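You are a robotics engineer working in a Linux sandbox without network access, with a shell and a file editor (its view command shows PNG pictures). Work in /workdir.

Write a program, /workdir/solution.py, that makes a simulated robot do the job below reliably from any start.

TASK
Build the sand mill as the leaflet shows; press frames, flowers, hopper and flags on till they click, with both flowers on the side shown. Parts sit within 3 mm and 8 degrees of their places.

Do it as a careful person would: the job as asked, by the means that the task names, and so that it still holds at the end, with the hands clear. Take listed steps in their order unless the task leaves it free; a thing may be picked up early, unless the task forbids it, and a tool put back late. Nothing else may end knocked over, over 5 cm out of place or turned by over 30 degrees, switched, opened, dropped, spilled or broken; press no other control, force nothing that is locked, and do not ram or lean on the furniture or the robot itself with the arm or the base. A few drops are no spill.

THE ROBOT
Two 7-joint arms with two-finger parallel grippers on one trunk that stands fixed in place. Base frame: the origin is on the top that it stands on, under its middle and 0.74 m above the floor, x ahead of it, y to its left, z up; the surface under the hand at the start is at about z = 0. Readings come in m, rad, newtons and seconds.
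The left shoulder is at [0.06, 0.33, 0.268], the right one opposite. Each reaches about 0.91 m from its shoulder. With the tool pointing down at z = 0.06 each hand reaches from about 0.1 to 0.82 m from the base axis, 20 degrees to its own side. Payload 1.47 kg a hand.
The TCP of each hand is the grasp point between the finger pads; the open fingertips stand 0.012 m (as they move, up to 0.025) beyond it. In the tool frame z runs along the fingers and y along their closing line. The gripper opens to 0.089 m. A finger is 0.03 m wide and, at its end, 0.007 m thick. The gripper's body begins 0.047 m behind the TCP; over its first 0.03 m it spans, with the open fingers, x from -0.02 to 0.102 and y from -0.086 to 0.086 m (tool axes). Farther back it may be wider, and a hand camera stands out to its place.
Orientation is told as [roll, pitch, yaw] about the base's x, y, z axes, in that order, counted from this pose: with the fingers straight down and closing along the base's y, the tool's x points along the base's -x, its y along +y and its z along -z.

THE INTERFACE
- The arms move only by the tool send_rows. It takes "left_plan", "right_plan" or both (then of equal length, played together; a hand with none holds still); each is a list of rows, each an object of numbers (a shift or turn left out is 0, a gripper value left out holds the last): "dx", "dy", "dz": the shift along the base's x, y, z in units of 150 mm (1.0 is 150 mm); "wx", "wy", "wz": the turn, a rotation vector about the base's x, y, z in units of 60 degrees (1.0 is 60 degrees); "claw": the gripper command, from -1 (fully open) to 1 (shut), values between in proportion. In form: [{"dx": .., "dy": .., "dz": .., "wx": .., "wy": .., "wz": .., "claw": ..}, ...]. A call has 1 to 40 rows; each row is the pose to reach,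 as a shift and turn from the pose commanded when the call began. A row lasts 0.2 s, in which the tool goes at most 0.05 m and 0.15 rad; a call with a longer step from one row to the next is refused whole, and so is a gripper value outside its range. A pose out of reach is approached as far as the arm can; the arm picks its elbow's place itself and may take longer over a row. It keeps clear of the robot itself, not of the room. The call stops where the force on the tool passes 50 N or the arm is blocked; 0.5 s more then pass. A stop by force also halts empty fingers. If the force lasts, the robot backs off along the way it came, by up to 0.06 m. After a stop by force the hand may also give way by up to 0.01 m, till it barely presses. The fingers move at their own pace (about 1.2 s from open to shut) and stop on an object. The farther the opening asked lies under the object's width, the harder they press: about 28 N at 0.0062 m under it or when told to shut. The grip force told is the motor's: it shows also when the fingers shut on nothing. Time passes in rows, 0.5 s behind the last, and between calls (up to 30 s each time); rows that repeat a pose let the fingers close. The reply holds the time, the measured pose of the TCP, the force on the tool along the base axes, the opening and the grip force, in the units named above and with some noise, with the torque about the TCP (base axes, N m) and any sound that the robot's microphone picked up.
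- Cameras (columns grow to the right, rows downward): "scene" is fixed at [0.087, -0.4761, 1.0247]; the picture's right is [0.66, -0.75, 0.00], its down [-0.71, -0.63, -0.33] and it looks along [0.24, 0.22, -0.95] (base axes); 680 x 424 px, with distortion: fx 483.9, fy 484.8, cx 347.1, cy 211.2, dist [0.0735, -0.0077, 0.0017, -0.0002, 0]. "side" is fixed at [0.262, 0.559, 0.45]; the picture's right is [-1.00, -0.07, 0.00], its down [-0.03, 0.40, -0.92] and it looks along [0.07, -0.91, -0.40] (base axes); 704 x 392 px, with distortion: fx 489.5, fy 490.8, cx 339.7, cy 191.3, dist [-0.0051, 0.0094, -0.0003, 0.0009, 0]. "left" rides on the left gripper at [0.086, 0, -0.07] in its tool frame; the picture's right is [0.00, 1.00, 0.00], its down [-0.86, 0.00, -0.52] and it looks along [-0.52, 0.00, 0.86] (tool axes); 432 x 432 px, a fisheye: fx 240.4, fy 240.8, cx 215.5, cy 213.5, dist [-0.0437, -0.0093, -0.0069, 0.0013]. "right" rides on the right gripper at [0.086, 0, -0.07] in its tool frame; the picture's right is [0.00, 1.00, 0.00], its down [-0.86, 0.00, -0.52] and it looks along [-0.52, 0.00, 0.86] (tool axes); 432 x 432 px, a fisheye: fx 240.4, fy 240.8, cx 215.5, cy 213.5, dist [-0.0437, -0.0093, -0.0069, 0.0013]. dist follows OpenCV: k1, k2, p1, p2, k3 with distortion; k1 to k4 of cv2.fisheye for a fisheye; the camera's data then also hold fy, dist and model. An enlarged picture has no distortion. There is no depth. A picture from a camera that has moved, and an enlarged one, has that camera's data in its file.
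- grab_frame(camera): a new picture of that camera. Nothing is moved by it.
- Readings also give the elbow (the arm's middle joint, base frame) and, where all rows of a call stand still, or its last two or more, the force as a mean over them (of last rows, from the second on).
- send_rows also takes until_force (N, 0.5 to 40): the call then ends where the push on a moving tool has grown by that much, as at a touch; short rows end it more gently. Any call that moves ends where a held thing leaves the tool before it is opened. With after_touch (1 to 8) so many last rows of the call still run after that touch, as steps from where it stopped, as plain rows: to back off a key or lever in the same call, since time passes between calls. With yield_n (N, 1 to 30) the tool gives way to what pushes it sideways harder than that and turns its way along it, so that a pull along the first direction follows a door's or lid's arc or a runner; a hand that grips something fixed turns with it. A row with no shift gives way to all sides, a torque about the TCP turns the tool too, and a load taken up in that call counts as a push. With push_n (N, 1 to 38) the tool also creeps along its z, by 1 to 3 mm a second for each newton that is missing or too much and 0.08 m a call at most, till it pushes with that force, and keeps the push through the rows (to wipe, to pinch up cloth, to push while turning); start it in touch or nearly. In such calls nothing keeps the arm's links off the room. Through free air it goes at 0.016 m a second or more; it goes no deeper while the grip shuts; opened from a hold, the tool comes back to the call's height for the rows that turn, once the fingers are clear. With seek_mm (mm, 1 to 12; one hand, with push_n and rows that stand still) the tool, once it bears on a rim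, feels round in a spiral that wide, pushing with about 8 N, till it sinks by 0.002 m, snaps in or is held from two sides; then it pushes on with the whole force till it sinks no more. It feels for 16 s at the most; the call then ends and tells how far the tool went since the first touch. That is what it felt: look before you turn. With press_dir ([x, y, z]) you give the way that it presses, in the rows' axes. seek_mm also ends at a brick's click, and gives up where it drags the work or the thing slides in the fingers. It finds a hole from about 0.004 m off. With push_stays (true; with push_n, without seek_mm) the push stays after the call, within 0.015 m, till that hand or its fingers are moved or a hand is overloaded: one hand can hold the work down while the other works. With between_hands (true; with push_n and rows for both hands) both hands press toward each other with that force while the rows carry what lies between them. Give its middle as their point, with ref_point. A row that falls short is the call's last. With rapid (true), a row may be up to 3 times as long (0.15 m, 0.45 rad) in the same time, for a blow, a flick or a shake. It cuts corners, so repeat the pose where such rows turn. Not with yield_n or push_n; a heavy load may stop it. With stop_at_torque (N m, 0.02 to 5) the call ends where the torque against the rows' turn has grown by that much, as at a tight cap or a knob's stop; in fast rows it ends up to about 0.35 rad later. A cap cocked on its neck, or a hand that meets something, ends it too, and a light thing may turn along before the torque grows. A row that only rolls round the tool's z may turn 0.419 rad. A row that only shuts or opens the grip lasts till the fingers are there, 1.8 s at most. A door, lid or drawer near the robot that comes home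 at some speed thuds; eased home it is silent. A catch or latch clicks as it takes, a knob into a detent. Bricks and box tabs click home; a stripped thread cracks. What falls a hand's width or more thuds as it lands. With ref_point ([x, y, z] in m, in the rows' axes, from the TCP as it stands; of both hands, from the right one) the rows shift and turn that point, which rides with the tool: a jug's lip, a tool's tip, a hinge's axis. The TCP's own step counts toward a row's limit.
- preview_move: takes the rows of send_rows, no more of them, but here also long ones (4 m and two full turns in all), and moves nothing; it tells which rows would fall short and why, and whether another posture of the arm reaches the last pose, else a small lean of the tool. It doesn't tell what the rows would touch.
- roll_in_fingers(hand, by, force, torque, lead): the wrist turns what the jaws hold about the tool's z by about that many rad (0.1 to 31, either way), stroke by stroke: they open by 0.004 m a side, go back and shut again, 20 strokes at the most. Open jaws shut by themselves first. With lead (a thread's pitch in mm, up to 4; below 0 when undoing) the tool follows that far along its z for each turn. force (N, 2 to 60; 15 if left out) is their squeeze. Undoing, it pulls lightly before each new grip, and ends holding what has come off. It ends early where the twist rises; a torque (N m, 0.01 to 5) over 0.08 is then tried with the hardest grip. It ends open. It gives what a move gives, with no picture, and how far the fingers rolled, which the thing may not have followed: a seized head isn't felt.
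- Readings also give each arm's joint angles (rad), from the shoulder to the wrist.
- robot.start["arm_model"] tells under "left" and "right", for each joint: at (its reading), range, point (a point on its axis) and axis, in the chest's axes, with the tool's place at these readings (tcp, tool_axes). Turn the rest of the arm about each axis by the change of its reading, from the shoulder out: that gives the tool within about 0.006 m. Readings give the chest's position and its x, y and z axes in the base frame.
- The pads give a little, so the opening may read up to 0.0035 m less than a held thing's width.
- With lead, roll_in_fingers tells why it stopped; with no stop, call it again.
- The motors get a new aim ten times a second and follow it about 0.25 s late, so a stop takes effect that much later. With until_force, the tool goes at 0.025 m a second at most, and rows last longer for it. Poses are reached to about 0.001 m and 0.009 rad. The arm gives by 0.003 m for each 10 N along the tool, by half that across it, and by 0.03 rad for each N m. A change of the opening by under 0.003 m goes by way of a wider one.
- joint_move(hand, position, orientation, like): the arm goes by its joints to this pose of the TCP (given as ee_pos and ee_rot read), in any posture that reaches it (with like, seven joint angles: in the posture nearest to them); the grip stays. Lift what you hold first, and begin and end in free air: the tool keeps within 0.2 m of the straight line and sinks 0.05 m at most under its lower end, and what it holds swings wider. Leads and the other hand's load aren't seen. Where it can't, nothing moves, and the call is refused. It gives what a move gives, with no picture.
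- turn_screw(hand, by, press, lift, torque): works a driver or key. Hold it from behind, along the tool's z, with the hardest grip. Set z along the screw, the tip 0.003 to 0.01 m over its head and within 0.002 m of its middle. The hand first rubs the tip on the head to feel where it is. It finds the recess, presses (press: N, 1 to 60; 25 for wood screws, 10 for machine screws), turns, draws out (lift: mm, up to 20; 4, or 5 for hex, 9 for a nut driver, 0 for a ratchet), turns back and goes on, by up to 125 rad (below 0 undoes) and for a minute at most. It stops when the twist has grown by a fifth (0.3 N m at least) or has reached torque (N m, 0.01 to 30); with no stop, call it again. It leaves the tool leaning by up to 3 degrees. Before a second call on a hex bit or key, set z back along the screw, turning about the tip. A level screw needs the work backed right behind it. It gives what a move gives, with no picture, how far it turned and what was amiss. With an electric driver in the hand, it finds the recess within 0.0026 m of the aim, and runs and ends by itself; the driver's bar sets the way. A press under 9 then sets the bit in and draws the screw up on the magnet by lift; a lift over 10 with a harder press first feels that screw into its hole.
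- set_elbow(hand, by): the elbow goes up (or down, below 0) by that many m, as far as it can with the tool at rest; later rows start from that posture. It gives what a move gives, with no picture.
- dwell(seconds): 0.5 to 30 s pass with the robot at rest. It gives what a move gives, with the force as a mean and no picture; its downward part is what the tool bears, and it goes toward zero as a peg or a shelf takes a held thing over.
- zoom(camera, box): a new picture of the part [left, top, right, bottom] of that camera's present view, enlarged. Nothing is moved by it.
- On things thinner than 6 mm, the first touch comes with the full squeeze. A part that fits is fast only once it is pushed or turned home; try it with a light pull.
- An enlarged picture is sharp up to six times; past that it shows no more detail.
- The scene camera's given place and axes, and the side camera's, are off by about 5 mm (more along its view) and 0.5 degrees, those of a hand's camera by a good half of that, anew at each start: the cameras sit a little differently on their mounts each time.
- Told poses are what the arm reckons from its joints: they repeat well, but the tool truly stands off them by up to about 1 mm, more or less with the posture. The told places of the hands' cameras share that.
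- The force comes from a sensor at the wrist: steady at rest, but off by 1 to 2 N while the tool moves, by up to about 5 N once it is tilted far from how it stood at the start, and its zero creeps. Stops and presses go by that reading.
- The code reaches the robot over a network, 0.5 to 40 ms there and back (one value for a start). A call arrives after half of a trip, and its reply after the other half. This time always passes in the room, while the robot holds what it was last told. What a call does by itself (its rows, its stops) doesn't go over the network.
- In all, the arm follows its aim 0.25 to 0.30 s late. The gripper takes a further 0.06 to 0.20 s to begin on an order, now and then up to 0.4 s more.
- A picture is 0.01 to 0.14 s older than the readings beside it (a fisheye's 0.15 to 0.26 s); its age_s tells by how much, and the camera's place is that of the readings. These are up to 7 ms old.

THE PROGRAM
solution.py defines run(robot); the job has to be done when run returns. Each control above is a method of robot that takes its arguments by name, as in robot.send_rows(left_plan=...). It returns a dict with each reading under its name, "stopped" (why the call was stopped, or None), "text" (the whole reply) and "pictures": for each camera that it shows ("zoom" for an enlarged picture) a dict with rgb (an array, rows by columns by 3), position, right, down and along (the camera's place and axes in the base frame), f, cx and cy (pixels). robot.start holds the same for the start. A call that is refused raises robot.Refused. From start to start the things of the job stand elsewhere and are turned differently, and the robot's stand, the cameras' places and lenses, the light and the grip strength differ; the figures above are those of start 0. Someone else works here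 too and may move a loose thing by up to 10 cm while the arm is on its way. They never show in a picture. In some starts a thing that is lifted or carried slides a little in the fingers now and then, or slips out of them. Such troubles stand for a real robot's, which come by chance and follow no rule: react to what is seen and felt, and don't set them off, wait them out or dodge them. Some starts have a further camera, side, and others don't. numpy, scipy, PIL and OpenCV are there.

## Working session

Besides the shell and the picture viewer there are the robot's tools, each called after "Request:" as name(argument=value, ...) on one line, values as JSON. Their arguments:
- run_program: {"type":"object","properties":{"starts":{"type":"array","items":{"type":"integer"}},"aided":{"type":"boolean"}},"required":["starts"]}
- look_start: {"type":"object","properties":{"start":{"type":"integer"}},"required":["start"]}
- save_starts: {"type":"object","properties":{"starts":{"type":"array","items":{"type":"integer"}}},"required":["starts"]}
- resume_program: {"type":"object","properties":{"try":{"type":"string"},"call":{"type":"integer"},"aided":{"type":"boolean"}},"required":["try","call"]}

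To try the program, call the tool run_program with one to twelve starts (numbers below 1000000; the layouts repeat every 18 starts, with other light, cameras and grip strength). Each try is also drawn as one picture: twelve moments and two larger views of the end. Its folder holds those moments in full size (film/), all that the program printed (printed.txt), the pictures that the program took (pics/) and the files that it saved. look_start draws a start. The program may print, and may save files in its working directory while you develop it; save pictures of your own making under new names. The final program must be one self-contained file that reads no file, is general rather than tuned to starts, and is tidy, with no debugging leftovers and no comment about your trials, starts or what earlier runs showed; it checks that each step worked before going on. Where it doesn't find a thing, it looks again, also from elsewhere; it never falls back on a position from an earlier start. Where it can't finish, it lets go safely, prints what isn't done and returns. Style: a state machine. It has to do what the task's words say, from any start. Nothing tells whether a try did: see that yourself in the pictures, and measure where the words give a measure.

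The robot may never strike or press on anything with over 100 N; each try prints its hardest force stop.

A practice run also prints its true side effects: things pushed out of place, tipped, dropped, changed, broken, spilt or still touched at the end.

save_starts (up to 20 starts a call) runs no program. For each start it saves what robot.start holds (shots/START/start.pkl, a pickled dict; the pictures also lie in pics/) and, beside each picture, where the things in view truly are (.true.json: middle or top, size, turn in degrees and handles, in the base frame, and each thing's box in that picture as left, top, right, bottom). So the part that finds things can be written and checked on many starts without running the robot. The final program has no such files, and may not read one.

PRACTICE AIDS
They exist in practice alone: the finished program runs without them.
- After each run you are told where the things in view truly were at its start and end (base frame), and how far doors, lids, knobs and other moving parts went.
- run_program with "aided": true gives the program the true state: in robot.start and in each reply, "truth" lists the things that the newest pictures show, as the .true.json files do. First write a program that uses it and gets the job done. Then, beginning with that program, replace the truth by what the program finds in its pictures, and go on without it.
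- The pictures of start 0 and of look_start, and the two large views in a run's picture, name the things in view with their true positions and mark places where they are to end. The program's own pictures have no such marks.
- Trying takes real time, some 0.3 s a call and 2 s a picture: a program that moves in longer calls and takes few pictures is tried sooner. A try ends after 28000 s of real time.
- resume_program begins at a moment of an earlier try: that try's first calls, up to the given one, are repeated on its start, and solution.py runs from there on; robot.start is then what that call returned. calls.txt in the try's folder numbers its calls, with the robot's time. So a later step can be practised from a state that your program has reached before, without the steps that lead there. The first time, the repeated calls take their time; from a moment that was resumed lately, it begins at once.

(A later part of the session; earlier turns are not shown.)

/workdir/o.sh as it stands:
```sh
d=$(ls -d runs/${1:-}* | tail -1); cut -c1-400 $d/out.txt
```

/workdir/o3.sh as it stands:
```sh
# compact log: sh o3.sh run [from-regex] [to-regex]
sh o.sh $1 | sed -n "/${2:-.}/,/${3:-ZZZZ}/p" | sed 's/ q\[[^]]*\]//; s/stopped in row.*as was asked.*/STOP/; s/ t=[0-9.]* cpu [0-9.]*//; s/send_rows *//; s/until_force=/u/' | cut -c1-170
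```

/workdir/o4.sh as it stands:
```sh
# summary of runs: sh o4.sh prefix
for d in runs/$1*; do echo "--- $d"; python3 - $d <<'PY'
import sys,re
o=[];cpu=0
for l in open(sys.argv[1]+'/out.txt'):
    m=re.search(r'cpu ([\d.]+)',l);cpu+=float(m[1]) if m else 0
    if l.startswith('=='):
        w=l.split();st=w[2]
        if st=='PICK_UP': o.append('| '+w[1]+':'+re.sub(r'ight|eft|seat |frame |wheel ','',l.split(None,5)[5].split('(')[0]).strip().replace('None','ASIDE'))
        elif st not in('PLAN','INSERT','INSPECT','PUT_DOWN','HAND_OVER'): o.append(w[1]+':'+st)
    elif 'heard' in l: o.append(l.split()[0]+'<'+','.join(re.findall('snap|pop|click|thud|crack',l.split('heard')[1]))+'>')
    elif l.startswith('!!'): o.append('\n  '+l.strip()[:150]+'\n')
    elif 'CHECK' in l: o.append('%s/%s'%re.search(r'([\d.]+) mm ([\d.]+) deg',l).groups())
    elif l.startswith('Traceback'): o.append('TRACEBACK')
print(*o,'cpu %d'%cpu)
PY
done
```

```bash
cd /workdir && cat src/k_plan.py
```

```text
# ---------------------------------------------------------------------------
# Planning: which hand takes a part by which grasp, and where to
# ---------------------------------------------------------------------------

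BACK = 60 * MM    # a hand comes and leaves so far along its fingers
HOVER = 45 * MM   # a held part starts its way in so far before it meets anything


@dataclass
class Errand:
    """A part to be fetched for a seat, or without one to be set aside."""

    part: Part
    hand: Hand
    grasp: Grasp
    seat: Seat = None
    handed_over: bool = False
    cost: float = 0.0
    failures: int = 0


def backed(tool, by=BACK):
    return tool @ shift(z=-by)


def lean(tool):
    return math.acos(np.clip(-tool[2, 2], -1, 1))


def swept_boxes(width, back=0.0):
    """The gripper's boxes with some room round them, drawn out by a way back along the fingers."""
    boxes = gripper_boxes(width)
    margins = np.full((len(boxes), 3), 4 * MM)
    margins[[0, 1, 4, 5]] = (1.2 * MM, 1.2 * MM, 0.7 * MM)
    return boxes + margins[..., None] * (-1, 1) - np.outer(EZ, (back, 0))


def grippers_apart(a, b):
    """Whether two grasps leave each other room to come and go."""
    if a.tool[:3, 2] @ b.tool[:3, 2] > 0.75:
        return False
    for one, other in ((a, b), (b, a)):
        balls = balls_at(inv(one.tool) @ other.tool, box_balls(gripper_boxes(other.opening), 9 * MM))
        if (box_distance(swept_boxes(one.opening, BACK), balls[:, :3]) < balls[:, 3]).any():
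            return False
    return True


class Planner:
    """Plans for one part among the other things as they stand."""

    def __init__(self, world, hands, part):
        self.world, self.part = world.without(part), part
        self.points = self.world.points()
        self.spaces = {hand: Space(self.world, hand) for hand in hands}

    def clear(self, tool, width, back=0.0):
        """Whether the gripper touches nothing at that pose and on its way back."""
        boxes = swept_boxes(width, back)
        corners = apply(tool, box_corners(boxes))
        if corners[:, 2].min() < -1.2 * MM or self.world.wall_gaps(corners).min() < 0:
            return False
        points = self.points[((self.points > corners.min(0)) & (self.points < corners.max(0))).all(1)]
        points = apply(inv(tool), points)[:, None]
        return not ((points > boxes[..., 0]) & (points < boxes[..., 1])).all(2).any()

    def fits(self, tool, grasp, way):
        """Whether the gripper has room to come and close at that pose, and to carry the part along the way."""
        return (self.clear(tool, grasp.opening, BACK)
                and all(self.clear(moved(tool, way * share), grasp.width) for share in (0, 0.3, 0.6, 1)))

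    def strain(self, hand, poses):
        """How awkward and how tight a way through the poses is for a hand."""
        space = self.spaces[hand]
        path = space.work(poses)
        if path is None:
            return math.inf
        return hand.arm.strain(path).max() + max(0, 0.8 - space.spare(path, at_work=True).min() / (20 * MM))

    def lift(self):
        """The way up that takes the part above its neighbours."""
        around = np.linalg.norm((self.points - self.part.middle)[:, :2], axis=1) < self.part.kind.radius + 30 * MM
        return EZ * min(0.13, max(self.points[around, 2].max(initial=0) - self.part.skin[:, 2].min(), 0) + HOVER)

    def picks(self, grasps, useful=lambda hand, grasp, twin: True):
        """The grasps, and the errands that lift the part by a useful twin of them, roughly the best first."""
        lift, setbacks = self.lift(), self.part.setbacks
        twins = [(grasp.cost + 1.5 * lean(self.part.pose @ twin.tool) ** 2 + 0.05 * RANDOM.random()
                  + sum(twin.likeness(errand.grasp) for errand in setbacks), twin, grasp)
                 for grasp in grasps for twin in grasp.twins(self.part)]
        for cost, twin, grasp in sorted(twins, key=lambda entry: entry[0]):
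            tool = self.part.pose @ twin.tool
            if lean(tool) < 65 * DEG and self.fits(tool, twin, lift):
                for hand in (hand for hand in self.spaces if useful(hand, grasp, twin)):
                    strain = self.strain(hand, [backed(tool), tool, moved(tool, lift)])
                    strain += 0.4 * sum(errand.hand is hand for errand in setbacks)
                    if strain < math.inf:
                        yield grasp, Errand(self.part, hand, twin, cost=cost + strain)

    def may_press(self, hand, seat):
        """Whether the other hand can back this one up at the seat, if that is needed."""
        return not seat.backed or seat.local[0, 3] * hand.arm.mirror > 0 and self.backing(hand.other, seat) is not None

    def placing(self, hand, grasp, seat):
        """The cost and the part's pose for the best way to seat it by that grasp."""
        if not self.may_press(hand, seat):
            return math.inf, None
        goal, way = self.world.seated(seat).pose, self.world.way_out(seat) * (seat.free + HOVER)
        if seat.kind.folds in (1, 2):
            goals = goal @ seat.kind.twins
        else:
            upright = heading(goal[2]) - heading(-grasp.tool[:, 2])
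            goals = [goal @ turn(EZ * (upright + angle * DEG)) for angle in range(0, 360, 30)]
        best = math.inf, None
        for goal in sorted(goals, key=lambda T: lean(T @ grasp.tool)):
            tool = goal @ grasp.tool
            cost = 3 * lean(tool)
            if cost < min(best[0], 4.5) and self.fits(tool, grasp, way):
                cost += self.strain(hand, [moved(tool, way), tool, backed(tool)])
                best = (cost, goal) if cost < best[0] else best
        return best

    def backing(self, hand, seat):
        """The pose in which a hand can hold the mill against the push on a seat, or None."""
        return next((tool for tool in backing_poses(self.world.site, seat)
                     if self.clear(backed(tool, 4 * MM), 0, BACK) and self.strain(hand, [backed(tool), tool]) < math.inf), None)

    def direct(self, seat):
        """The best errand that takes the part to the seat in one hand, or None."""
        placings = {(hand, grasp): self.placing(hand, grasp, seat)[0]
                    for hand in self.spaces for grasp in GRASPS[seat.kind] if grasp.seats}
        picks = self.picks([grasp for grasp in GRASPS[seat.kind] if grasp.seats],
                           lambda hand, grasp, twin: placings[hand, grasp] < math.inf)
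        errands = (replace(errand, seat=seat, cost=errand.cost + placings[errand.hand, grasp]) for grasp, errand in picks)
        return min(itertools.islice(errands, 16), key=lambda errand: errand.cost, default=None)

    def takings(self, hand, seat):
        """The grasps by which a hand can seat the part, the best first."""
        costs = {grasp: grasp.cost + self.placing(hand, grasp, seat)[0] for grasp in GRASPS[seat.kind] if grasp.seats}
        grasps = [grasp for grasp in sorted(costs, key=costs.get) if costs[grasp] < math.inf]
        return [twin for grasp in grasps for twin in grasp.twins(self.part)[::1 if seat.kind.folds else 3]]

    def meeting(self, giver, given, takings):
        """A grasp for the other hand and the part's pose for a handover, or None."""
        taker = giver.other
        places = lattice((0.26, 0.32, 0.38), np.arange(-0.16, 0.17, 0.04), (0.12, 0.2, 0.28, 0.37)).reshape(-1, 3)
        places = places[self.spaces[giver].things.query(places)[0] > 0.1]
        turns = np.array([pose(axes=R) for R in Rotation.random(1000, RANDOM).as_matrix()])
        for taken in itertools.islice((grasp for grasp in takings if grippers_apart(given, grasp)), 4):
            grasps = {giver: given, taker: taken}
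            ease = sum((turns @ grasp.tool)[:, :3, 2] @ (0, hand.arm.mirror, -1) for hand, grasp in grasps.items())
            poses = np.array([moved(axes, RANDOM.choice(places)) for axes in turns[np.argsort(-ease)[:16]] for _ in range(3)])
            costs = 2 * poses[:, 2, 3] + sum(self.spaces[hand].strains(backed(poses @ grasp.tool, 1.5 * BACK))
                                             for hand, grasp in grasps.items())
            for T in poses[np.argsort(costs)[:min(8, np.isfinite(costs).sum())]]:
                giving, taking = T @ given.tool, T @ taken.tool
                paths = {giver: self.spaces[giver].work([giving, backed(giving, 1.5 * BACK)]),
                         taker: self.spaces[taker].work([backed(taking, 1.5 * BACK), taking])}
                if all(path is not None and self.spaces[hand].spare(path).min() > 0 for hand, path in paths.items()) and all(
                        ball_gaps(hand.arm.balls(path), hand.other.balls(paths[hand.other])).min() > 30 * MM
                        for hand, path in paths.items()):
                    return taken, T
        return None

    def handed_over(self, seat):
        """An errand that takes the part to the seat by way of the other hand, or None."""
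        takings = {hand: self.takings(hand.other, seat) for hand in self.spaces}
        picks = self.picks(GRASPS[seat.kind], lambda hand, _, twin: any(grippers_apart(twin, grasp) for grasp in takings[hand]))
        for errand in sorted((errand for _, errand in itertools.islice(picks, 6)), key=lambda errand: errand.cost):
            if self.meeting(errand.hand, errand.grasp, takings[errand.hand]):
                return replace(errand, seat=seat, handed_over=True)
        return None

    def spot(self, hand, grasp):
        """A free place on the table, best in reach of both hands, where the hand can put the part down; or None."""
        kind, site = self.part.kind, self.world.site
        places = lattice(np.arange(0.1, 0.5, 0.02), np.arange(self.world.low[1] + 0.11, 0.3, 0.02)).reshape(-1, 2)
        feet = np.concatenate([circle(0.1) + h.arm.shoulder[:2] for h in hand.rig.hands] + [circle(0.1)])
        filled = np.r_[self.points[:, :2], apply(site, BASE.skin * 1.3)[:, :2], feet]
        room = cKDTree(filled[spread(filled, 5 * MM)]).query(places)[0] - kind.radius
        costs = (np.linalg.norm(places - (0.28, -0.05), axis=1) + 0.4 * np.linalg.norm(places - self.part.middle[:2], axis=1)
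                 - 3 * np.minimum(room, 0.04))
        laid = laid_down(kind, self.part.pose)
        lowest = apply(laid @ grasp.tool, box_corners(swept_boxes(grasp.opening)))[:, 2].min()
        laid = moved(laid, EZ * np.clip(1 * MM - lowest, 0, 15 * MM) - apply(laid, kind.middle) * (1, 1, 0))
        for i in [i for i in np.argsort(costs) if room[i] > 10 * MM][:60:2]:
            options = []
            for yaw in range(0, 360, 45):
                T = shift(*places[i]) @ turn(EZ * yaw * DEG) @ laid
                tool = T @ grasp.tool
                if self.fits(tool, grasp, HOVER * EZ):
                    options.append((self.strain(hand, [moved(tool, HOVER * EZ), tool, backed(tool)]), yaw, T))
            if options and min(options)[0] < math.inf:
                return min(options)[2]
        return None

    def aside(self):
        """An errand that sets the part aside, or None."""
        if self.part.asides > 2 or self.part.in_holder and self.part.kind is not FLOWER:
            return None
        errands = [errand for _, errand in itertools.islice(self.picks(GRASPS[self.part.kind]), 6)]
        errands.sort(key=lambda errand: errand.cost)
        return next((errand for errand in errands if self.spot(errand.hand, errand.grasp) is not None), None)


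def lies_on(part, under):
    """Whether some of the part is straight above the other."""
    skin, below = part.skin, under.skin
    pairs = cKDTree(skin[:, :2]).sparse_distance_matrix(cKDTree(below[:, :2]), 1.5 * MM, output_type="ndarray")
    return len(pairs) > 0 and skin[pairs["i"], 2].mean() > below[pairs["j"], 2].mean()


def errand_for(world, hands, part, seat):
    """The errand that gets the part to its seat, or else to a free place from where it may get there; or None."""
    planner = Planner(world, hands, part)
    if seat and not any(planner.takings(hand, seat) for hand in hands):
        return None
    return seat and (planner.direct(seat) or planner.handed_over(seat)) or planner.aside()


def freeing_errand(world, hands, part, seat=None, depth=2):
    """The errand for the part, or else one that clears away what hinders it; or None."""
    hindrances = [other for other in world.loose if other is not part and other.kind is FLAG and lies_on(other, part)]
    errand = None if hindrances else errand_for(world, hands, part, seat)
    if errand or not depth:
        return errand
    if not hindrances:
        def distance(other):
            return min(norm(other.middle - part.middle), 0.4 * norm(other.middle - world.seated(seat).middle) if seat else 1)

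        around = sorted((other for other in world.loose if other is not part and distance(other) < 0.12), key=distance)
        groups = [[other] for other in around] + [around] * (len(around) > 1)
        hindrances = next((group for group in groups if errand_for(world.without(*group), hands, part, seat)), [])
    clearing = (freeing_errand(world, hands, other, depth=depth - 1) for other in hindrances)
    return next(filter(None, clearing), None) or errand_for(world, hands, part, seat)


def reseating_errand(world, hands, seat):
    """The best way to take hold of a seated part once more, or None."""
    part = world.seated(seat)
    planner = Planner(world.but(seats=[other for other in world.seats if other is not seat]), hands, part)
    grasps = WAIST_GRASPS.get(seat.kind) or [grasp for grasp in GRASPS[seat.kind] if grasp.seats]
    errands = []
    for grasp in (twin for grasp in grasps for twin in grasp.twins(part)):
        tool = part.pose @ grasp.tool
        if lean(tool) < 80 * DEG and planner.fits(tool, grasp, 3 * MM * world.way_out(seat)):
            errands += [Errand(part, hand, grasp, seat, cost=grasp.cost + planner.strain(hand, [backed(tool), tool]))
                        for hand in hands if planner.may_press(hand, seat)]
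    return min((errand for errand in errands if errand.cost < math.inf), key=lambda errand: errand.cost, default=None)


def backing_poses(site, seat):
    """Poses in which shut fingertips hold the mill against the push on a seat, the best first.

    For a flower they stand against the short end of its axle, for a flag just over the roof's other end.
    """
    x, _, z = seat.local[:3, 3]
    if seat.kind is FLOWER:
        touch = pose((-36 * MM, 0, z), np.c_[EZ, -EY, EX])
        stances, aside = ((20, 0, 13), (30, 0, 14), (30, 90, 6.5), (30, -90, 6.5)), 3.5
    else:
        end = -np.sign(x)
        touch = pose((46 * MM * end, -25 * MM, z + 0.8 * MM), np.c_[EX * end, -EY * end, -EZ])
        stances, aside = ((40, 90, 7), (40, -90, 7), (30, 90, 7), (30, -90, 7)), 0
    return [site @ touch @ turn(EZ * roll * DEG) @ turn(EY * -pitch * DEG) @ shift(-edge * MM, aside * MM, -tip_reach(0))
            @ turn(EZ * spin * DEG) for roll in (0, 30, -30) for pitch, spin, edge in stances]


def crowding(world):
    """The loose parts that lie where the mill is to be, or too near it to be picked up once it has grown."""
    footprint = cKDTree(apply(world.site, BASE.skin)[:, :2])
    parts = []
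    for part in world.loose:
        if part.kind is not BASE:
            x, y, _ = np.abs(apply(inv(world.site), part.middle))
            by_tower = math.hypot(max(x - 0.05, 0), max(y - 0.03, 0)) < 0.07 and part.kind not in (TALL_FRAME, BIG_WHEEL)
            if by_tower or footprint.query(part.skin[:, :2])[0].min() < 5 * MM:
                parts.append(part)
    return parts


def workable(world, hands):
    """Whether the hands have room for the flowers, the tools and the flags at the world's site."""
    tools = [part for part in world.loose if part.kind in (RAKE, SPADE)]
    for seat in world.seats:
        if seat.kind in (FLOWER, RAKE, SPADE, FLAG):
            planner = Planner(world.before(seat).but(loose=tools), hands, world.seated(seat))
            if not any(planner.placing(hand, grasp, seat)[0] < math.inf for hand in hands[seat.kind is not FLAG:]
                       for grasp in GRASPS[seat.kind] if grasp.seats):
                return False
    return True


def choose_site(world, hands, base):
    """Where to build: where the base lies if that will do, or else close by with the flowers' side to the right."""
    sites = [shift(x, base.pose[1, 3] + y) @ turn(EZ * -90 * DEG)
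             for x in np.arange(0.24, 0.41, 0.02) for y in np.arange(-0.08, 0.09, 0.02)]
    if abs(wrap(heading(base.pose[:, 0]) + 90 * DEG)) < 15 * DEG:
        sites.append(base.pose)
    fixed = world.but(loose=[]).points()
    fixed = cKDTree(fixed[fixed[:, 2] < 0.05, :2])
    options = []
    for site in sites:
        crowd = crowding(world.but(site=site))
        room = fixed.query(apply(site, BASE.skin[::5])[:, :2])[0].min()
        if room > (0 if site is base.pose else 10 * MM) and not any(part.kind in (SHORT_FRAME, RAKE, SPADE) for part in crowd):
            cost = norm(gap(site, base.pose)[0]) + abs(site[0, 3] - 0.32) + 0.1 * (len(crowd) + (site is not base.pose))
            options.append((cost, world.but(site=site).without(base, *crowd)))
    for _, option in sorted(options, key=lambda entry: entry[0]):
        if workable(option, hands):
            return option.site
    raise Lost("there is no room to build the mill")


def next_errand(world, hands):
    """What to do next for the first open seat."""
    seat = world.open_seats[0]
    crowd = crowding(world) if len(world.mill) <= 1 else []
    wanted = [(part, None) for part in crowd] or [(part, seat) for part in world.loose if part.kind is seat.kind]
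    for depth in (0, 2):
        errands = [errand for part, goal in wanted if (errand := freeing_errand(world, hands, part, goal, depth))]
        if errands:
            return min(errands, key=lambda errand: (errand.seat is None, errand.handed_over, errand.cost))
    raise Lost(f"no way was found to fetch the {seat.kind.name}")
```

```bash
cd /workdir && cat src/f_hand.py x/ld.py x/lib.py x/pl.py
```

```text
# ---------------------------------------------------------------------------
# Driving the robot
# ---------------------------------------------------------------------------

class Trouble(Exception):
    """A step did not go as planned."""


class Lost(Trouble):
    """Something is not where it was thought to be."""


class Refusal(Trouble):
    """The robot would not do as it was told."""


class Hand:
    """One arm with its gripper and camera."""

    def __init__(self, rig, name):
        self.rig, self.name = rig, name
        start = rig.robot.start
        self.arm = Arm(start["arm_model"][name], pose(start["chest position"], np.array(start["chest axes"]).T))
        self.camera = Camera()
        self.first_view, self.first_pose = View(start["pictures"][name], self.camera), self.pose
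        self.mount = inv(self.pose) @ self.first_view.told
        self.aim = self.pose
        self.exit = None                         # while it is in among things, the pose by which it gets out
        self.load, self.hold = None, np.eye(4)   # the part in the fingers, and its pose in the tool frame

    def reading(self, what):
        return np.array(self.rig.readings[f"{self.name}_{what}"], float)

    @property
    def other(self):
        return self.rig.hands[self is self.rig.hands[0]]

    @property
    def pose(self):
        return pose(self.reading("ee_pos"), Rotation.from_euler("xyz", self.reading("ee_rot")).as_matrix()) @ TOOL_DOWN

    @property
    def posture(self):
        return self.reading("joint angles")

    @property
    def width(self):
        return float(np.clip(self.reading("width"), 0, WIDE_OPEN))

    @property
    def force(self):
        return self.reading("wrist_force")

    def tool_balls(self):
        """Balls that hold the gripper and its load, in the tool frame."""
        balls = box_balls(gripper_boxes(self.width), 36 * MM)
        if self.load:
            skin = apply(self.hold, self.load.kind.skin)
            balls = np.r_[balls, [(*point, 10 * MM) for point in skin[spread(skin, 20 * MM)]]]
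        return balls

    def balls(self, postures=None):
        """Balls that hold arm, gripper and load in all those postures, or as they are now."""
        postures = self.posture if postures is None else postures
        tool = balls_at(self.arm.tool_at(postures), self.tool_balls())
        return np.concatenate([self.arm.balls(postures), tool], -2).reshape(-1, 4)

    def looking(self, target, azimuth, elevation, distance):
        """The tool's pose that lets the camera look at the target. The azimuth counts toward the hand's own side."""
        axes = (turn(EZ * azimuth * DEG * -self.arm.mirror) @ turn(EY * elevation * DEG))[:3, [1, 2, 0]]
        return pose(target - axes[:, 2] * distance, axes) @ inv(self.mount)

    def view_from(self, tool):
        """What the camera's geometry would be with the tool at that pose."""
        view = self.first_view.copy()
        view.told = tool @ self.mount
        return view

    def rows(self, poses, width=None):
        """The poses as an argument of send_rows."""
        plan = []
        for T in poses:
            by, vector = gap(self.aim, T)
            plan.append(dict(zip(("dx", "dy", "dz", "wx", "wy", "wz"), np.r_[by / 0.15, vector / (60 * DEG)].tolist())))
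            if width is not None:
                plan[-1]["claw"] = float(np.clip(1 - 2 * width / WIDE_OPEN, -1, 1))
        return {f"{self.name}_plan": plan}

    def lift_off(self, width):
        """End a push: let the strain go where the tool stands, and back away along the fingers."""
        poses = [self.pose, self.pose @ shift(z=-4 * MM), self.pose @ shift(z=-10 * MM)]
        self.aim = self.pose if self.rig.call("send_rows", **self.rows(poses, width))["stopped"] else poses[-1]

    def glide(self, goal, step=15 * MM, width=None, **options):
        """Go straight to the goal. Tells whether a touch that the options wait for ended it."""
        for _ in range(6):
            poses = line(self.aim, goal, step, 0.1)
            stopped = self.rig.call("send_rows", **self.rows(poses[:40], width), **options)["stopped"]
            if not stopped:
                self.aim = poses[:40][-1]
                if len(poses) <= 40:
                    return False
            elif "as much as was asked" in stopped:
                way = unit(gap(self.aim, goal)[0])
                self.aim = moved(self.aim, way * (gap(self.aim, self.pose)[0] @ way))
                return True
            else:
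                self.aim = self.pose
                if self.load or "left the tool" not in stopped:
                    break
        raise Lost(f"the {self.name} hand was stopped: {stopped}")

    def feel(self, goal, force=3, step=1 * MM):
        """Go gently toward the goal till the tool touches something. Tells how much of the way is left."""
        self.glide(goal, step, until_force=force)
        return norm(gap(self.aim, goal)[0])

    def grip(self, width):
        self.rig.call("send_rows", **self.rows([self.aim] * 2, width))

    def jump(self, posture, goal):
        """Go by the joints to the goal, in about that posture."""
        angles = Rotation.from_matrix((goal @ TOOL_DOWN)[:3, :3]).as_euler("xyz")
        reply = self.rig.call("joint_move", hand=self.name, position=goal[:3, 3].tolist(),
                              orientation=angles.tolist(), like=np.asarray(posture).tolist())
        self.aim = self.pose if reply["stopped"] else goal
        if reply["stopped"]:
            raise Lost(f"the {self.name} arm was stopped: {reply['stopped']}")

    def bearing(self, T, force):
        """The aim at which the yielding arm stands at pose T while its fingertips push with that force."""
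        return moved(T, *self.arm.give(self.posture, force, T[:3, 2] * tip_reach(self.width)))


class Rig:
    """The robot: its newest readings, its hands and its cameras."""

    def __init__(self, robot):
        self.robot = robot
        self.readings = dict(robot.start)
        self.snaps = self.pops = 0   # how often joints were heard to click, and to come open again
        self.at_rest = True
        self.hands = [Hand(self, "left"), Hand(self, "right")]

    @property
    def clicks(self):
        return self.snaps - self.pops

    def call(self, control, **arguments):
        try:
            reply = getattr(self.robot, control)(**arguments)
        except self.robot.Refused as refusal:
            raise Refusal(f"{control} was refused: {refusal}") from None
        self.readings.update(reply)
        heard = " ".join(re.findall("heard:.*", reply["text"]))
        self.snaps += heard.count("snap") + heard.count("click")
        self.pops += heard.count("pop")
        self.at_rest = control in ("dwell", "zoom", "grab_frame")
        return reply

    def step(self, aims):
        """Take some hands at once to aims close by, and let the forces settle."""
        plans = {}
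        for hand, aim in aims.items():
            plans.update(hand.rows([aim] * 3))
        stopped = self.call("send_rows", **plans)["stopped"]
        for hand, aim in aims.items():
            hand.aim = hand.pose if stopped else aim

    def view(self, picture, hand):
        own, other = (apply(h.pose, box_triangles(gripper_boxes(h.width)[:end], 1 * MM))
                      for h, end in ((hand, -2), (hand.other, None)))
        balls = [h.arm.balls(h.posture) for h in self.hands]
        return View(picture, hand.camera, np.r_[own, other], np.concatenate(balls + [TRUNK_BALLS]))

    def picture(self, control, hand, **arguments):
        if not self.at_rest:
            self.call("dwell", seconds=0.5)
        pictures = self.call(control, camera=hand.name, **arguments)["pictures"]
        return self.view(next(iter(pictures.values())), hand)

    def wide_view(self, hand):
        view = self.picture("grab_frame", hand)
        view.balance()
        return view

    def close_view(self, hand, points, margin=8 * MM):
        """An enlarged view of the points from a hand's camera, or None if it does not look their way."""
        lens = hand.view_from(hand.pose)
        rays = apply(inv(lens.pose), points)
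        rays = rays[(unit(rays)[:, 2] > math.cos(50 * DEG)) & (unit(rays)[:, 1] < 0.5)]
        if len(rays) < 0.4 * len(points):
            return None
        slopes = rays[:, :2] / rays[:, 2:]
        middle, half = (slopes.min(0) + slopes.max(0)) / 2, np.ptp(slopes, axis=0).max() / 2 + margin / rays[:, 2].mean()
        ends = lens.project(apply(lens.pose, [(*(middle + (0, side * half)), 1) for side in (-1, 1)]), rim=np.inf)
        box = np.clip([ends[:, 0].mean() - 12, ends[0, 1], ends[:, 0].mean() + 12, ends[1, 1] + 1], 0, lens.size[0])
        return self.picture("zoom", hand, box=box.astype(int).tolist())


# load(run, call) -> Job restored from a snapshot
exec(open('/workdir/x/lib.py').read());exec(open('/workdir/x/why.py').read())
_d=open('/workdir/x/dev.py').read();exec(_d[_d.index('_KINDS={'):_d.index('HOOK=[')])
def load(run,call=None,state='PLAN'):
    d=sorted(glob.glob(f'/workdir/runs/{run}'))[-1];S=pickle.load(open(d+'/snap.pkl','rb'))
    if call is None: call=[k for k,v in S.items() if k!='static' and v['state']==state][-1]
    class Rb: start=start(int(d.split('start')[1])%18)
    J=Job(Rb);restore(J,S['static'],S[call]);J.rig.readings.update(S[call]['readings']);return J
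def whypick(J,part,n=6):
    P=Planner(J.world,J.hands,part);lift=P.lift();print(part.kind.name,P3(part.pose),'lift',lift[2]);k=0
    for g in GRASPS[part.kind]:
        for t in g.twins(part):
            T=part.pose@t.tool
            if lean(T)<65*DEG and k<n:
                f=P.fits(T,t,lift);print(' ',P3(T@TOOL_DOWN),'seats',g.seats,'fits',f)
                if f:
                    k+=1
                    for h in J.hands: print('  ',h.name);explain(P.spaces[h],[backed(T),T,moved(T,lift)])
    return P
def bestpick(J,part,n=4):
    P=Planner(J.world,J.hands,part);lift=P.lift();out=[];nf=0
    for g in GRASPS[part.kind]:
        for t in g.twins(part):
            T=part.pose@t.tool
            if lean(T)<65*DEG and P.fits(T,t,lift):
                nf+=1
                if nf<400:
                  for h in J.hands:
                    S=P.spaces[h];poses=[backed(T),T,moved(T,lift)]
                    for q in S.arm.postures(poses[0]):
                        if S.spare(q[None],True)[0]>-.03:
                            p=S.arm.follow(q,[X for A,B in zip(poses,poses[1:]) for X in line(A,B,.03,.2)])
                            if p is not None: out.append((S.spare(p,True).min(),h.name,P3(T@TOOL_DOWN),p[0].round(2).tolist(),{k:v for k,v in why(S,p,True).items() if v[0]<3}))
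    print(part.kind.name,P3(part.pose),'fitting',nf)
    for hn in('left','right'):
        for o in sorted([o for o in out if o[1]==hn],key=lambda o:-o[0])[:n]: print('  ',*o[1:])
import glob,pickle,json,sys,time
exec(''.join(open(f).read() for f in sorted(glob.glob('/workdir/src/*.py'))))
np.set_printoptions(suppress=True,precision=3,linewidth=170)
def start(i): return pickle.load(open(f'/workdir/shots/{i}/start.pkl','rb'))
def arms(i):
    s=start(i);c=pose(s["chest position"], np.array(s["chest axes"]).T);return {h:Arm(s['arm_model'][h],c) for h in('left','right')}
def P3(T): return '(%s | %s)'%(' '.join('%.1f'%v for v in T[:3,3]/MM),' '.join('%.1f'%v for v in Rotation.from_matrix(T[:3,:3]).as_euler('xyz',degrees=True)))
def D3(A,B):
    d=gap(A,B);return '[%s | %s]'%(' '.join('%.2f'%v for v in d[0]/MM),' '.join('%.2f'%v for v in d[1]/DEG))
import warnings;warnings.filterwarnings('ignore',message='Gimbal')
PAL=np.array([(128,128,128),(0,0,0),(255,255,255),(160,120,80),(0,200,0),(0,180,180),(0,0,255),(150,0,200),(255,120,200),(255,0,0),(255,128,0),(255,255,0)],np.uint8)
def show(ims,cols,name='m0.png',size=(300,300)):
    ims=[cv2.resize(np.ascontiguousarray(i),size,interpolation=cv2.INTER_AREA) for i in ims];ims+=[0*ims[0]]*(-len(ims)%cols)
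    cv2.imwrite(name,np.concatenate([np.concatenate(ims[k:k+cols],1) for k in range(0,len(ims),cols)])[...,::-1])
# offline planner walk-through from x/w*.pkl or a snapshot
exec(open('/workdir/x/lib.py').read())
K={k.name:k for k in KIT+[LEAFLET,RACK,STAND]}
def walk(J):
    W=J.world;t=time.time()
    if not W.mill:
        base=next(p for p in W.loose if p.kind is BASE);W.site=choose_site(W,J.hands,base);print('site',P3(W.site),'base',P3(base.pose),'%.0fs'%(time.time()-t),flush=True)
        if W.site is base.pose: W.loose.remove(base);W.seats[0].filled=True
    out=[]
    try:
      for n in range(40):
        if not W.open_seats: break
        t=time.time();e=next_errand(W,J.hands);out.append('%s:%s%s%s(%d°,%.1f,%.0fs)'%(e.part.kind.name.split()[0],e.hand.name[0],'>HO'*e.handed_over,'' if e.seat else '>ASIDE',lean(e.part.pose@e.grasp.tool)/DEG,e.cost,time.time()-t))
        print(' ',out.pop(),end='',flush=True)
        if e.seat: W.loose.remove(e.part);e.seat.filled=True
        else: e.part.asides+=1;e.part.pose=Planner(W,J.hands,e.part).spot(e.hand,e.grasp)
    except Trouble as x: out.append('FAIL '+str(x))
    print(' ',*out,flush=True)
if __name__=='__main__':
  for a in sys.argv[1:]:
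    if '_' in a:
        d=glob.glob(f'runs/{a}')[0];i=int(d.split('start')[1])%18;S=pickle.load(open(d+'/snap.pkl','rb'));s=[v for k,v in S.items() if k!='static' and v['state']=='PLAN'][0];S=S['static']
        parts=s['loose']+([('base',s['site'])] if s['filled'][0] else [])+S['fixtures'];C,low,high=S['clutter'].astype(float),S['low'],S['high']
    else:
        i=int(a);parts,C,low,high=pickle.load(open(f'x/w{i}.pkl','rb'))
        sp=[T for n,T in parts if n=='spade'][0][:3,3]*(1,1,0);parts=[p for p in parts if p[0] not in('rake','spade')]
        parts+=[('spade',pose(sp+(0,0,.004))@turn(EZ*90*DEG)),('rake',pose(sp+(0,-.066,.004))@turn(EZ*90*DEG)),('stand',pose(sp-(0,.033,0))),('rack',pose(np.mean([T[:3,3]*(1,1,0) for n,T in parts if 'frame' in n],0)))]
    class Rb: start=start(i)
    J=Job(Rb);W=J.world;W.low,W.high,W.clutter,W.ground=low,high,C,0
    W.loose=[Part(K[n],T) for n,T in parts if K[n] in KIT];W.fixtures=[Part(K[n],T) for n,T in parts if K[n] not in KIT]
    for p in W.loose: p.pose=body_of(p).pose
    print(a,end=' ')
    try: walk(J)
    except Trouble as x: print(x)
```

```bash
cd /workdir && sh o4.sh 037 | cut -c1-1500; nproc; cat src/g_find.py | head -60
```

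```text
--- runs/037_start0
0:SURVEY | 58:flag r ASIDE | 78:blue r 1 #107<snap> #108<pop> 0.9/0.3 | 113:blue r 2 #141<snap> 0.3/0.2 | 147:yellow l 3 0.7/0.3 | 179:floor r 4 0.6/0.1 | 208:teal r 5 #232<snap> 0.1/0.2 | 238:teal r 6 #264<snap,pop> 0.2/0.2 | 270:orange r 7 0.4/0.2 | 303:roof r 8 0.4/0.5 | 332:flower r 9 0.8/0.3 #365<snap> 0.9/0.3 | 373:flower r 10 
  !! PICK_UP: the flower is not where it was expected
 379:RECOVER 380:SURVEY | 413:flower r 10 
  !! PICK_UP: the fingers met something on their way to the flower
 420:RECOVER | 421:flower r 10 
  !! PICK_UP: the flower is not where it was expected
 427:RECOVER 428:SURVEY | 456:flower r 10 0.3/0.7 #490<snap> 1.8/0.3 | 498:rake r 11 2.1/2.4 | 529:spade r 12 1.2/0.4 | 559:hopper r 13 #586<snap> 0.2/0.3 | 592:flag l 14 HO 0.3/0.5 #643<snap> 0.5/2.4 | 650:flag r 15 HO 0.4/0.8 #701<snap> 0.5/3.8 | 708:sieve l 16 1.5/0.5 738:PRESS_HOME 0.1/0.1 #752<pop> #753<pop> #756<snap> #757<pop> #760<snap,snap> 
  !! PRESS_HOME: 2 of the joints are still open
 761:RECOVER 761:PRESS_HOME 0.1/0.1 #776<pop,pop> #782<snap> #783<pop> 
  !! PRESS_HOME: 4 of the joints are still open
 786:RECOVER 786:PRESS_HOME 0.2/0.1 #797<snap> #798<pop,snap> #799<pop> #806<snap,snap,snap> #807<pop,pop,pop,snap> #808<pop> #810<snap> 
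  !! PRESS_HOME: 3 of the joints are still open
 811:FINISH 
  !! Not done: 3 of the joints did not click
 cpu 145
--- runs/037_start11
0:SURVEY | 59:blue l 1 #87<snap> 0.5/0.2 | 93:blue l 2 #121<snap> 1.1/0.3 | 127:yellow r 3 0.5/0.1 | 158:floor l 4 0.3/0.3 | 189:teal l 5 #213<pop> #214<snap> #215<pop> 0.1/0.1 | 220:teal r 6 #247<snap> 0.2/0.2 | 253:orange r 7 0.8/0.0 | 281:roof l 8 1.0/0.2 | 313:flower r 9 0.5/0.1 #352<snap> 0.5/0.6 | 360:flower r 10 
  !! PICK_UP: seen from close by, the flower needs another grasp
 366:RECOVER | 367:flower l ASIDE | 388:flower r 10 0.2/1.3 #426<snap> 0.9/0.3 | 434:rake r 11 1.6/1.9 | 464:spade r 12 1.1/0.3 | 493:hopper r 13 #519<snap> 0.2/0.3 | 525:flag l 14 HO 
  !! PICK_UP: seen from close by, the flag needs another grasp
 532:RECOVER | 533:flag l 14 HO 0.8/0.1 #584<snap> 0.7/0.5 | 591:flag r 15 HO 
  !! PICK_UP: seen from close by, the flag needs another grasp
 597:RECOVER | 598:flag r 15 HO 0.7/0.1 #646<snap> 0.5/0.4 | 653:sieve r 16 0.4/0.7 683:PRESS_HOME 0.5/0.1 #700<pop,pop> 
  !! PRESS_HOME: 4 of the joints are still open
 710:RECOVER 710:PRESS_HOME 0.1/0.1 #726<snap> #727<pop> 
  !! PRESS_HOME: 4 of the joints are still open
 736:RECOVER 736:PRESS_HOME 0.2/0.2 #747<snap> #749<pop,snap> #750<pop> #755<snap> #756<pop> 
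  !! PRESS_HOME: 4 of the joints are still open
 761:FINISH 
  !! Not done: 4 of the joints did not click
 cpu 147
--- runs/037_start16
0:SURVEY 
  !! SURVEY: not found: rake
 60:RECOVER 60:SURVEY | 121:base r 0 | 141:blue l 1 #168<snap> 0.3/0.3 | 174:blue l 2 #202<snap> 0.4/0.3 | 208:yellow r 3 0.8/0.0 | 240:floor l 4 0.4/0.8 | 271:teal l 5 #296<snap,pop,pop> 0.2/0.2 | 302:teal l 6 #328<snap> 0.1/0.1 | 334:orange r 7 0.7/0.2 | 367:roof r 8 0.6/0.7 | 396:flower r 9 0.4/0.2 #431<snap> 0.7/0.6 | 439:flower r ASIDE 
  !! PICK_UP: the flower is not where it was expected
 445:RECOVER 446:SURVEY | 478:flower r ASIDE | 497:flower r 10 1.3/0.7 #533<snap> 1.4/1.5 | 541:rake r 11 
  !! PICK_UP: the rake is not where it was expected
 547:RECOVER 548:SURVEY | 580:rake r 11 0.5/1.8 | 608:spade r 12 1.6/1.8 | 640:hopper l 13 #669<snap> 0.4/0.3 | 675:flag l 14 HO 0.5/0.4 #726<snap> 0.5/2.6 | 733:flag r 15 HO 
  !! HAND_OVER: the fingers met something on their way to the flag
 755:RECOVER 
  !! HAND_OVER: the fingers met something on their way to the flag
 765:RECOVER 
  !! HAND_OVER: the fingers met something on their way to the flag
 775:FINISH 
  !! Not done: the flag is not in its place
 
  !! Not done: the sieve is not in its place
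 
  !! Not done: 2 of the joints did not click
 cpu 139
--- runs/037_start8
0:SURVEY | 57:base l 0 | 75:blue l 1 #105<snap> 0.4/0.3 | 111:blue l 2 #139<snap> 0.3/0.1 | 145:yellow r 3 0.7/0.2 | 178:floor l 4 
  !! PICK_UP: the left hand was stopped: stopped in row 5 (left hand): the held thing left the tool; the commanded pose is now the measured one
 189:RECOVER 191:SURVEY | 219:floor l 4 0.6/0.3 | 250:teal l 5 #276<pop,snap,pop> 0.2/0.1 | 282:teal r 6 #313<snap> 0.4/0.3 | 319:orange r 7 0.6/0.2 | 347:roof l 8 0.6/0.3 | 381:flower r 9 0.3/0.6 #419<snap> 1.1/0.5 | 427:flower r 10 1.3/0.8 #463<snap> 
  !! INSPECT: the orange wheel is not where it was expected
 471:RECOVER 471:SURVEY | 496:rake r 11 1.7/1.9 | 525:spade r 12 0.9/2.2 | 555:hopper r 13 #584<snap,pop,pop> 0.1/0.1 | 590:flag l 14 HO 
  !! PICK_UP: seen from close by, the flag needs another grasp
 597:RECOVER | 598:flag l 14 HO 0.9/0.3 #648<snap> #649<snap> 0.2/0.6 | 655:flag r 15 HO 
  !! PICK_UP: the flag is not where it was expected
 661:RECOVER 662:SURVEY | 691:flag r 15 HO 0.6/0.2 #746<snap,snap> 0.5/0.9 | 753:sieve l 16 
  !! PICK_UP: the sieve is not where it was expected
 759:RECOVER 760:SURVEY 
  !! SURVEY: the right arm was stopped: stopped (right hand): the arm was blocked (forearm on something outside); the commanded pose is now the measured
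 769:FINISH 
  !! Not done: the sieve is not in its place
 
  !! Not done: 2 of the joints did not click
 cpu 170
2
# ---------------------------------------------------------------------------
# Finding parts in wide views: by colour, then by outline, then by edges
# ---------------------------------------------------------------------------

CELL = 8 * MM
VOLUME = lattice(np.arange(-0.2, 0.8, CELL), np.arange(-0.96, 0.8, CELL), np.arange(CELL / 2, 0.32, CELL))


def grown(mask, pixels):
    disc = cv2.getStructuringElement(cv2.MORPH_ELLIPSE, (2 * pixels + 1,) * 2)
    return cv2.dilate(mask.astype(np.uint8), disc) > 0


def laid_down(kind, T):
    """The nearest pose in which the part lies still on the table."""
    vector = min((swing(T[:3, :3] @ twin.T @ rest[2, :3], EZ) for rest in kind.rests
                  for twin in (kind.twins if kind.folds else turn(EZ * (heading(rest[2]) - heading(T[2])))[None])[:, :3, :3]),
                 key=norm)
    laid = turn(vector, apply(T, kind.middle)) @ T
    return moved(laid, -EZ * apply(laid, kind.corners)[:, 2].min())


def body_of(part, slack=3):
    """A part as a body for a fit. If it seems to lie on the table or stand in its holder, it is kept there."""
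    if part.in_holder:
        upright = turn(swing(part.pose[:3, 2], EZ), part.middle) @ part.pose
        upright[2, 3] = HELD_AT[part.kind]
        return Body([(part.kind, upright)], (slack, slack, 0.5, 1.5, 1.5, 2 * slack))
    laid = laid_down(part.kind, part.pose)
    off = np.abs(apply(laid, part.kind.corners) - apply(part.pose, part.kind.corners)).max()
    if off < (15 if part.kind is BASE else 1.5 if part.kind is FLAG else 4) * MM:
        return Body([(part.kind, laid)], (slack, slack, 0.2, 0.1, 0.1, slack))
    return Body([part.piece], (slack,) * 6)


class Patch:
    """What a view shows round a point, in cells: 1 for a kind's colour, -1 for background, 0 where it can't tell."""

    HALF = 36

    def __init__(self, view, image, point, kind):
        self.eye = view.eye
        along = unit(point - self.eye)
        axes = turn(swing(EZ, along))[:3, :3]
        cell = max(2.6 * MM, kind.radius / 18) / norm(point - self.eye)
        steps = (np.arange(-self.HALF, self.HALF, 0.5) + 0.25) * cell
        fine = view.read(image, self.eye + lattice(steps, steps, [1])[:, :, 0] @ axes.T)
        self.values = np.pad(cv2.resize(fine.astype(np.float32), None, fx=0.5, fy=0.5)[1:-1, 1:-1], 1)
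        self.lens = axes / (cell, cell, 1)
        skin = kind.skin[kind.skin[:, 2] > kind.edge_points[:, 2].min() - 1 * MM]
        self.skin = skin[spread(skin, kind.radius / 18)].astype(np.float32)

    def covered(self, poses):
        maps = (poses[:, :3, :3].swapaxes(1, 2) @ self.lens).astype(np.float32)
        rays = self.skin @ maps + ((poses[:, None, :3, 3] - self.eye) @ self.lens).astype(np.float32)
        u, v = (np.clip(rays[..., i] / rays[..., 2] + self.HALF, 0, 2 * self.HALF - 1).astype(np.int32) for i in (0, 1))
        cells = np.zeros((len(poses), *self.values.shape), bool)
        cells[np.arange(len(poses))[:, None], u, v] = True
        return cells
```

```bash
cd /workdir && sh o3.sh 037_start8 '== 655' '== 662' ; echo ...; sh o3.sh 037_start8 '== 691' | grep -v "send_rows\|^   #.* [lr][a-z]* (" | cut -c1-150; sh o3.sh 037_start8 '== 760' | cut -c1-140
```

```text
== 655 PLAN clicks 5
== 655 PICK_UP clicks 5 flag right seat 15 HO (170.2 -206.6 6.5 | -113.1 -84.1 -160.8) lean 37 cost 2.2
   #656 right (341.6 -132.0 318.1 | -0.5 -16.0 -176.1) F[0.6, 0.7, -0.2] w20.8/0
   #657 joint_move  right (172.0 -181.4 318.2 | -0.2 -37.8 -93.6) F[0.5, 0.7, 0.1] w20.8/0 dq 0.03
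   #658 joint_move  right (172.3 -181.3 78.4 | 0.0 -38.1 -93.8) F[0.3, 0.3, 0.3] w20.8/0 dq 0.08
  fit65 flag s 0.48 c 0.31 n 333 v2 (170.1 -204.7 5.7 | -104.4 -83.0 -169.3) moved [-0.1 1.8 0.0 | 0.0 0.0 0.1]
!! PICK_UP: the flag is not where it was expected
== 661 RECOVER clicks 5
   #662 right (172.3 -181.3 78.5 | 0.0 -37.9 -93.8) F[0.3, 0.3, -0.2] w20.8/0
== 662 SURVEY clicks 5
...
== 691 PLAN clicks 5
== 691 PICK_UP clicks 5 flag right seat 15 HO (170.2 -206.0 4.3 | -112.4 -86.7 -161.3) lean 38 cost 2.4
  fit66 flag s 0.83 c 0.98 n 284 v2 (170.5 -204.9 5.4 | -113.1 -84.8 -160.7) moved [0.3 1.1 1.1 | 0.7 -1.8 -0.1]
== 703 HAND_OVER clicks 5
  fit67 flag s 0.68 c 0.85 n 230 v2 (320.7 159.5 281.4 | -15.5 -41.4 -59.3) moved [-0.6 -0.3 1.5 | -0.6 -0.3 -1.3]
== 722 INSERT clicks 5
  fit68 flag s 0.58 c 0.77 n 167 v2 (318.7 -48.2 204.7 | 0.2 0.2 -87.5) moved [0.2 0.2 -1.0 | 0.0 -0.3 2.3]
  fit68 roof s 0.73 c 0.88 n 687 v2 (317.3 -90.8 169.7 | -0.0 -0.0 -90.0) moved [-1.1 -0.3 -0.0 | -0.0 0.0 -0.1]
  HOLD (0.1 0.0 77.0 | -179.7 0.2 87.5)
  fit69 flag s 0.60 c 0.74 n 151 v2 (316.8 -48.9 194.9 | -0.2 -0.8 -90.8) moved [-0.5 -0.2 0.1 | -0.6 0.2 -0.8]
  fit69 roof s 0.72 c 0.89 n 645 v2 (317.0 -90.9 169.7 | -0.0 -0.0 -89.9) moved [-0.3 -0.2 -0.0 | -0.0 0.0 0.0]
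  HOLD (-0.3 0.5 77.1 | -179.9 0.9 88.2)
  fit70 roof s 0.76 c 0.87 n 487 v2 (317.1 -90.7 169.3 | 0.1 0.1 -90.0) moved [-1.3 -0.2 -0.4 | 0.1 -0.1 -0.1]
  fit70 floor s 0.78 c 0.96 n 684 v2 (317.5 -91.2 95.7 | -0.0 -0.0 89.8) moved [-0.9 -0.7 -0.1 | 0.0 -0.0 -0.3]
  CHECK roof 0.6 mm 0.2 deg (-0.5 -0.3 169.5 | 0.1 0.1 0.1)
== 750 INSPECT clicks 7
  fit71 flag s 0.64 c 0.77 n 246 v2 (317.3 -48.8 181.9 | 0.1 -0.1 -89.0) moved [-1.0 -0.3 0.2 | -0.1 -0.1 0.9]
  fit71 roof s 0.75 c 0.90 n 814 v2 (317.0 -90.8 169.7 | -0.0 0.0 -89.8) moved [-1.4 -0.3 -0.0 | 0.0 0.0 0.1]
  CHECK flag 0.5 mm 0.9 deg (-42.0 0.4 182.0 | 0.1 -0.1 0.9)
== 753 PLAN clicks 7
== 753 PICK_UP clicks 7 sieve left seat 16  (502.8 185.3 0.1 | 0.0 -0.1 -4.3) lean 0 cost 0.0
  fit72 sieve s 0.40 c 0.50 n 385 v2 (503.9 184.4 0.4 | 0.0 0.1 -4.5) moved [1.1 -0.9 0.4 | 0.0 0.1 -0.2]
!! PICK_UP: the sieve is not where it was expected
== 759 RECOVER clicks 7
== 760 SURVEY clicks 7
   #764 grab_frame right
   #767 grab_frame right
!! SURVEY: the right arm was stopped: stopped (right hand): the arm was blocked (forearm on something outside); the commanded pose is now the measured
== 769 FINISH clicks 7
!! Not done: the sieve is not in its place
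!! Not done: 2 of the joints did not click
== 760 SURVEY clicks 7
   #761 joint_move  left (211.7 281.2 365.6 | 0.2 11.3 -20.0) F[1.5, -0.4, -0.2] w26.7/0 dq 0.01
   #762 joint_move  right (146.8 -26.8 372.2 | -0.1 13.4 -50.0) F[0.3, 0.1, 0.2] w0.0/18 dq 0.02
   #764 grab_frame right
   #765 joint_move  right (462.9 -221.0 372.6 | 0.2 13.2 140.0) F[0.0, 0.4, 0.2] w0.0/18 dq 0.04
   #767 grab_frame right
   #768 joint_move  right (188.5 -316.9 423.2 | 19.8 4.8 87.2) F[0.3, 0.2, 0.0] w0.0/18 dq 0.03
   #769 joint_move  right (41.4 -283.2 395.5 | -4.6 0.1 -30.4) F[0.2, 0.2, 0.0] w0.0/18 dq 3.10 the right forearm leant on something, up to 
!! SURVEY: the right arm was stopped: stopped (right hand): the arm was blocked (forearm on something outside); the commanded pose is now th
== 769 FINISH clicks 7
   #770 joint_move  left (285.4 93.1 286.2 | -0.3 -18.8 -79.9) F[0.6, 0.9, 0.2] w26.7/0 dq 0.05 hardest press of base, trunk or arm so far: 
   #771 joint_move  right (286.2 -274.8 286.1 | -0.2 -18.7 80.0) F[0.1, -0.1, 0.0] w0.0/18 dq 0.02 hardest press of base, trunk or arm so fa
!! Not done: the sieve is not in its place
!! Not done: 2 of the joints did not click
```

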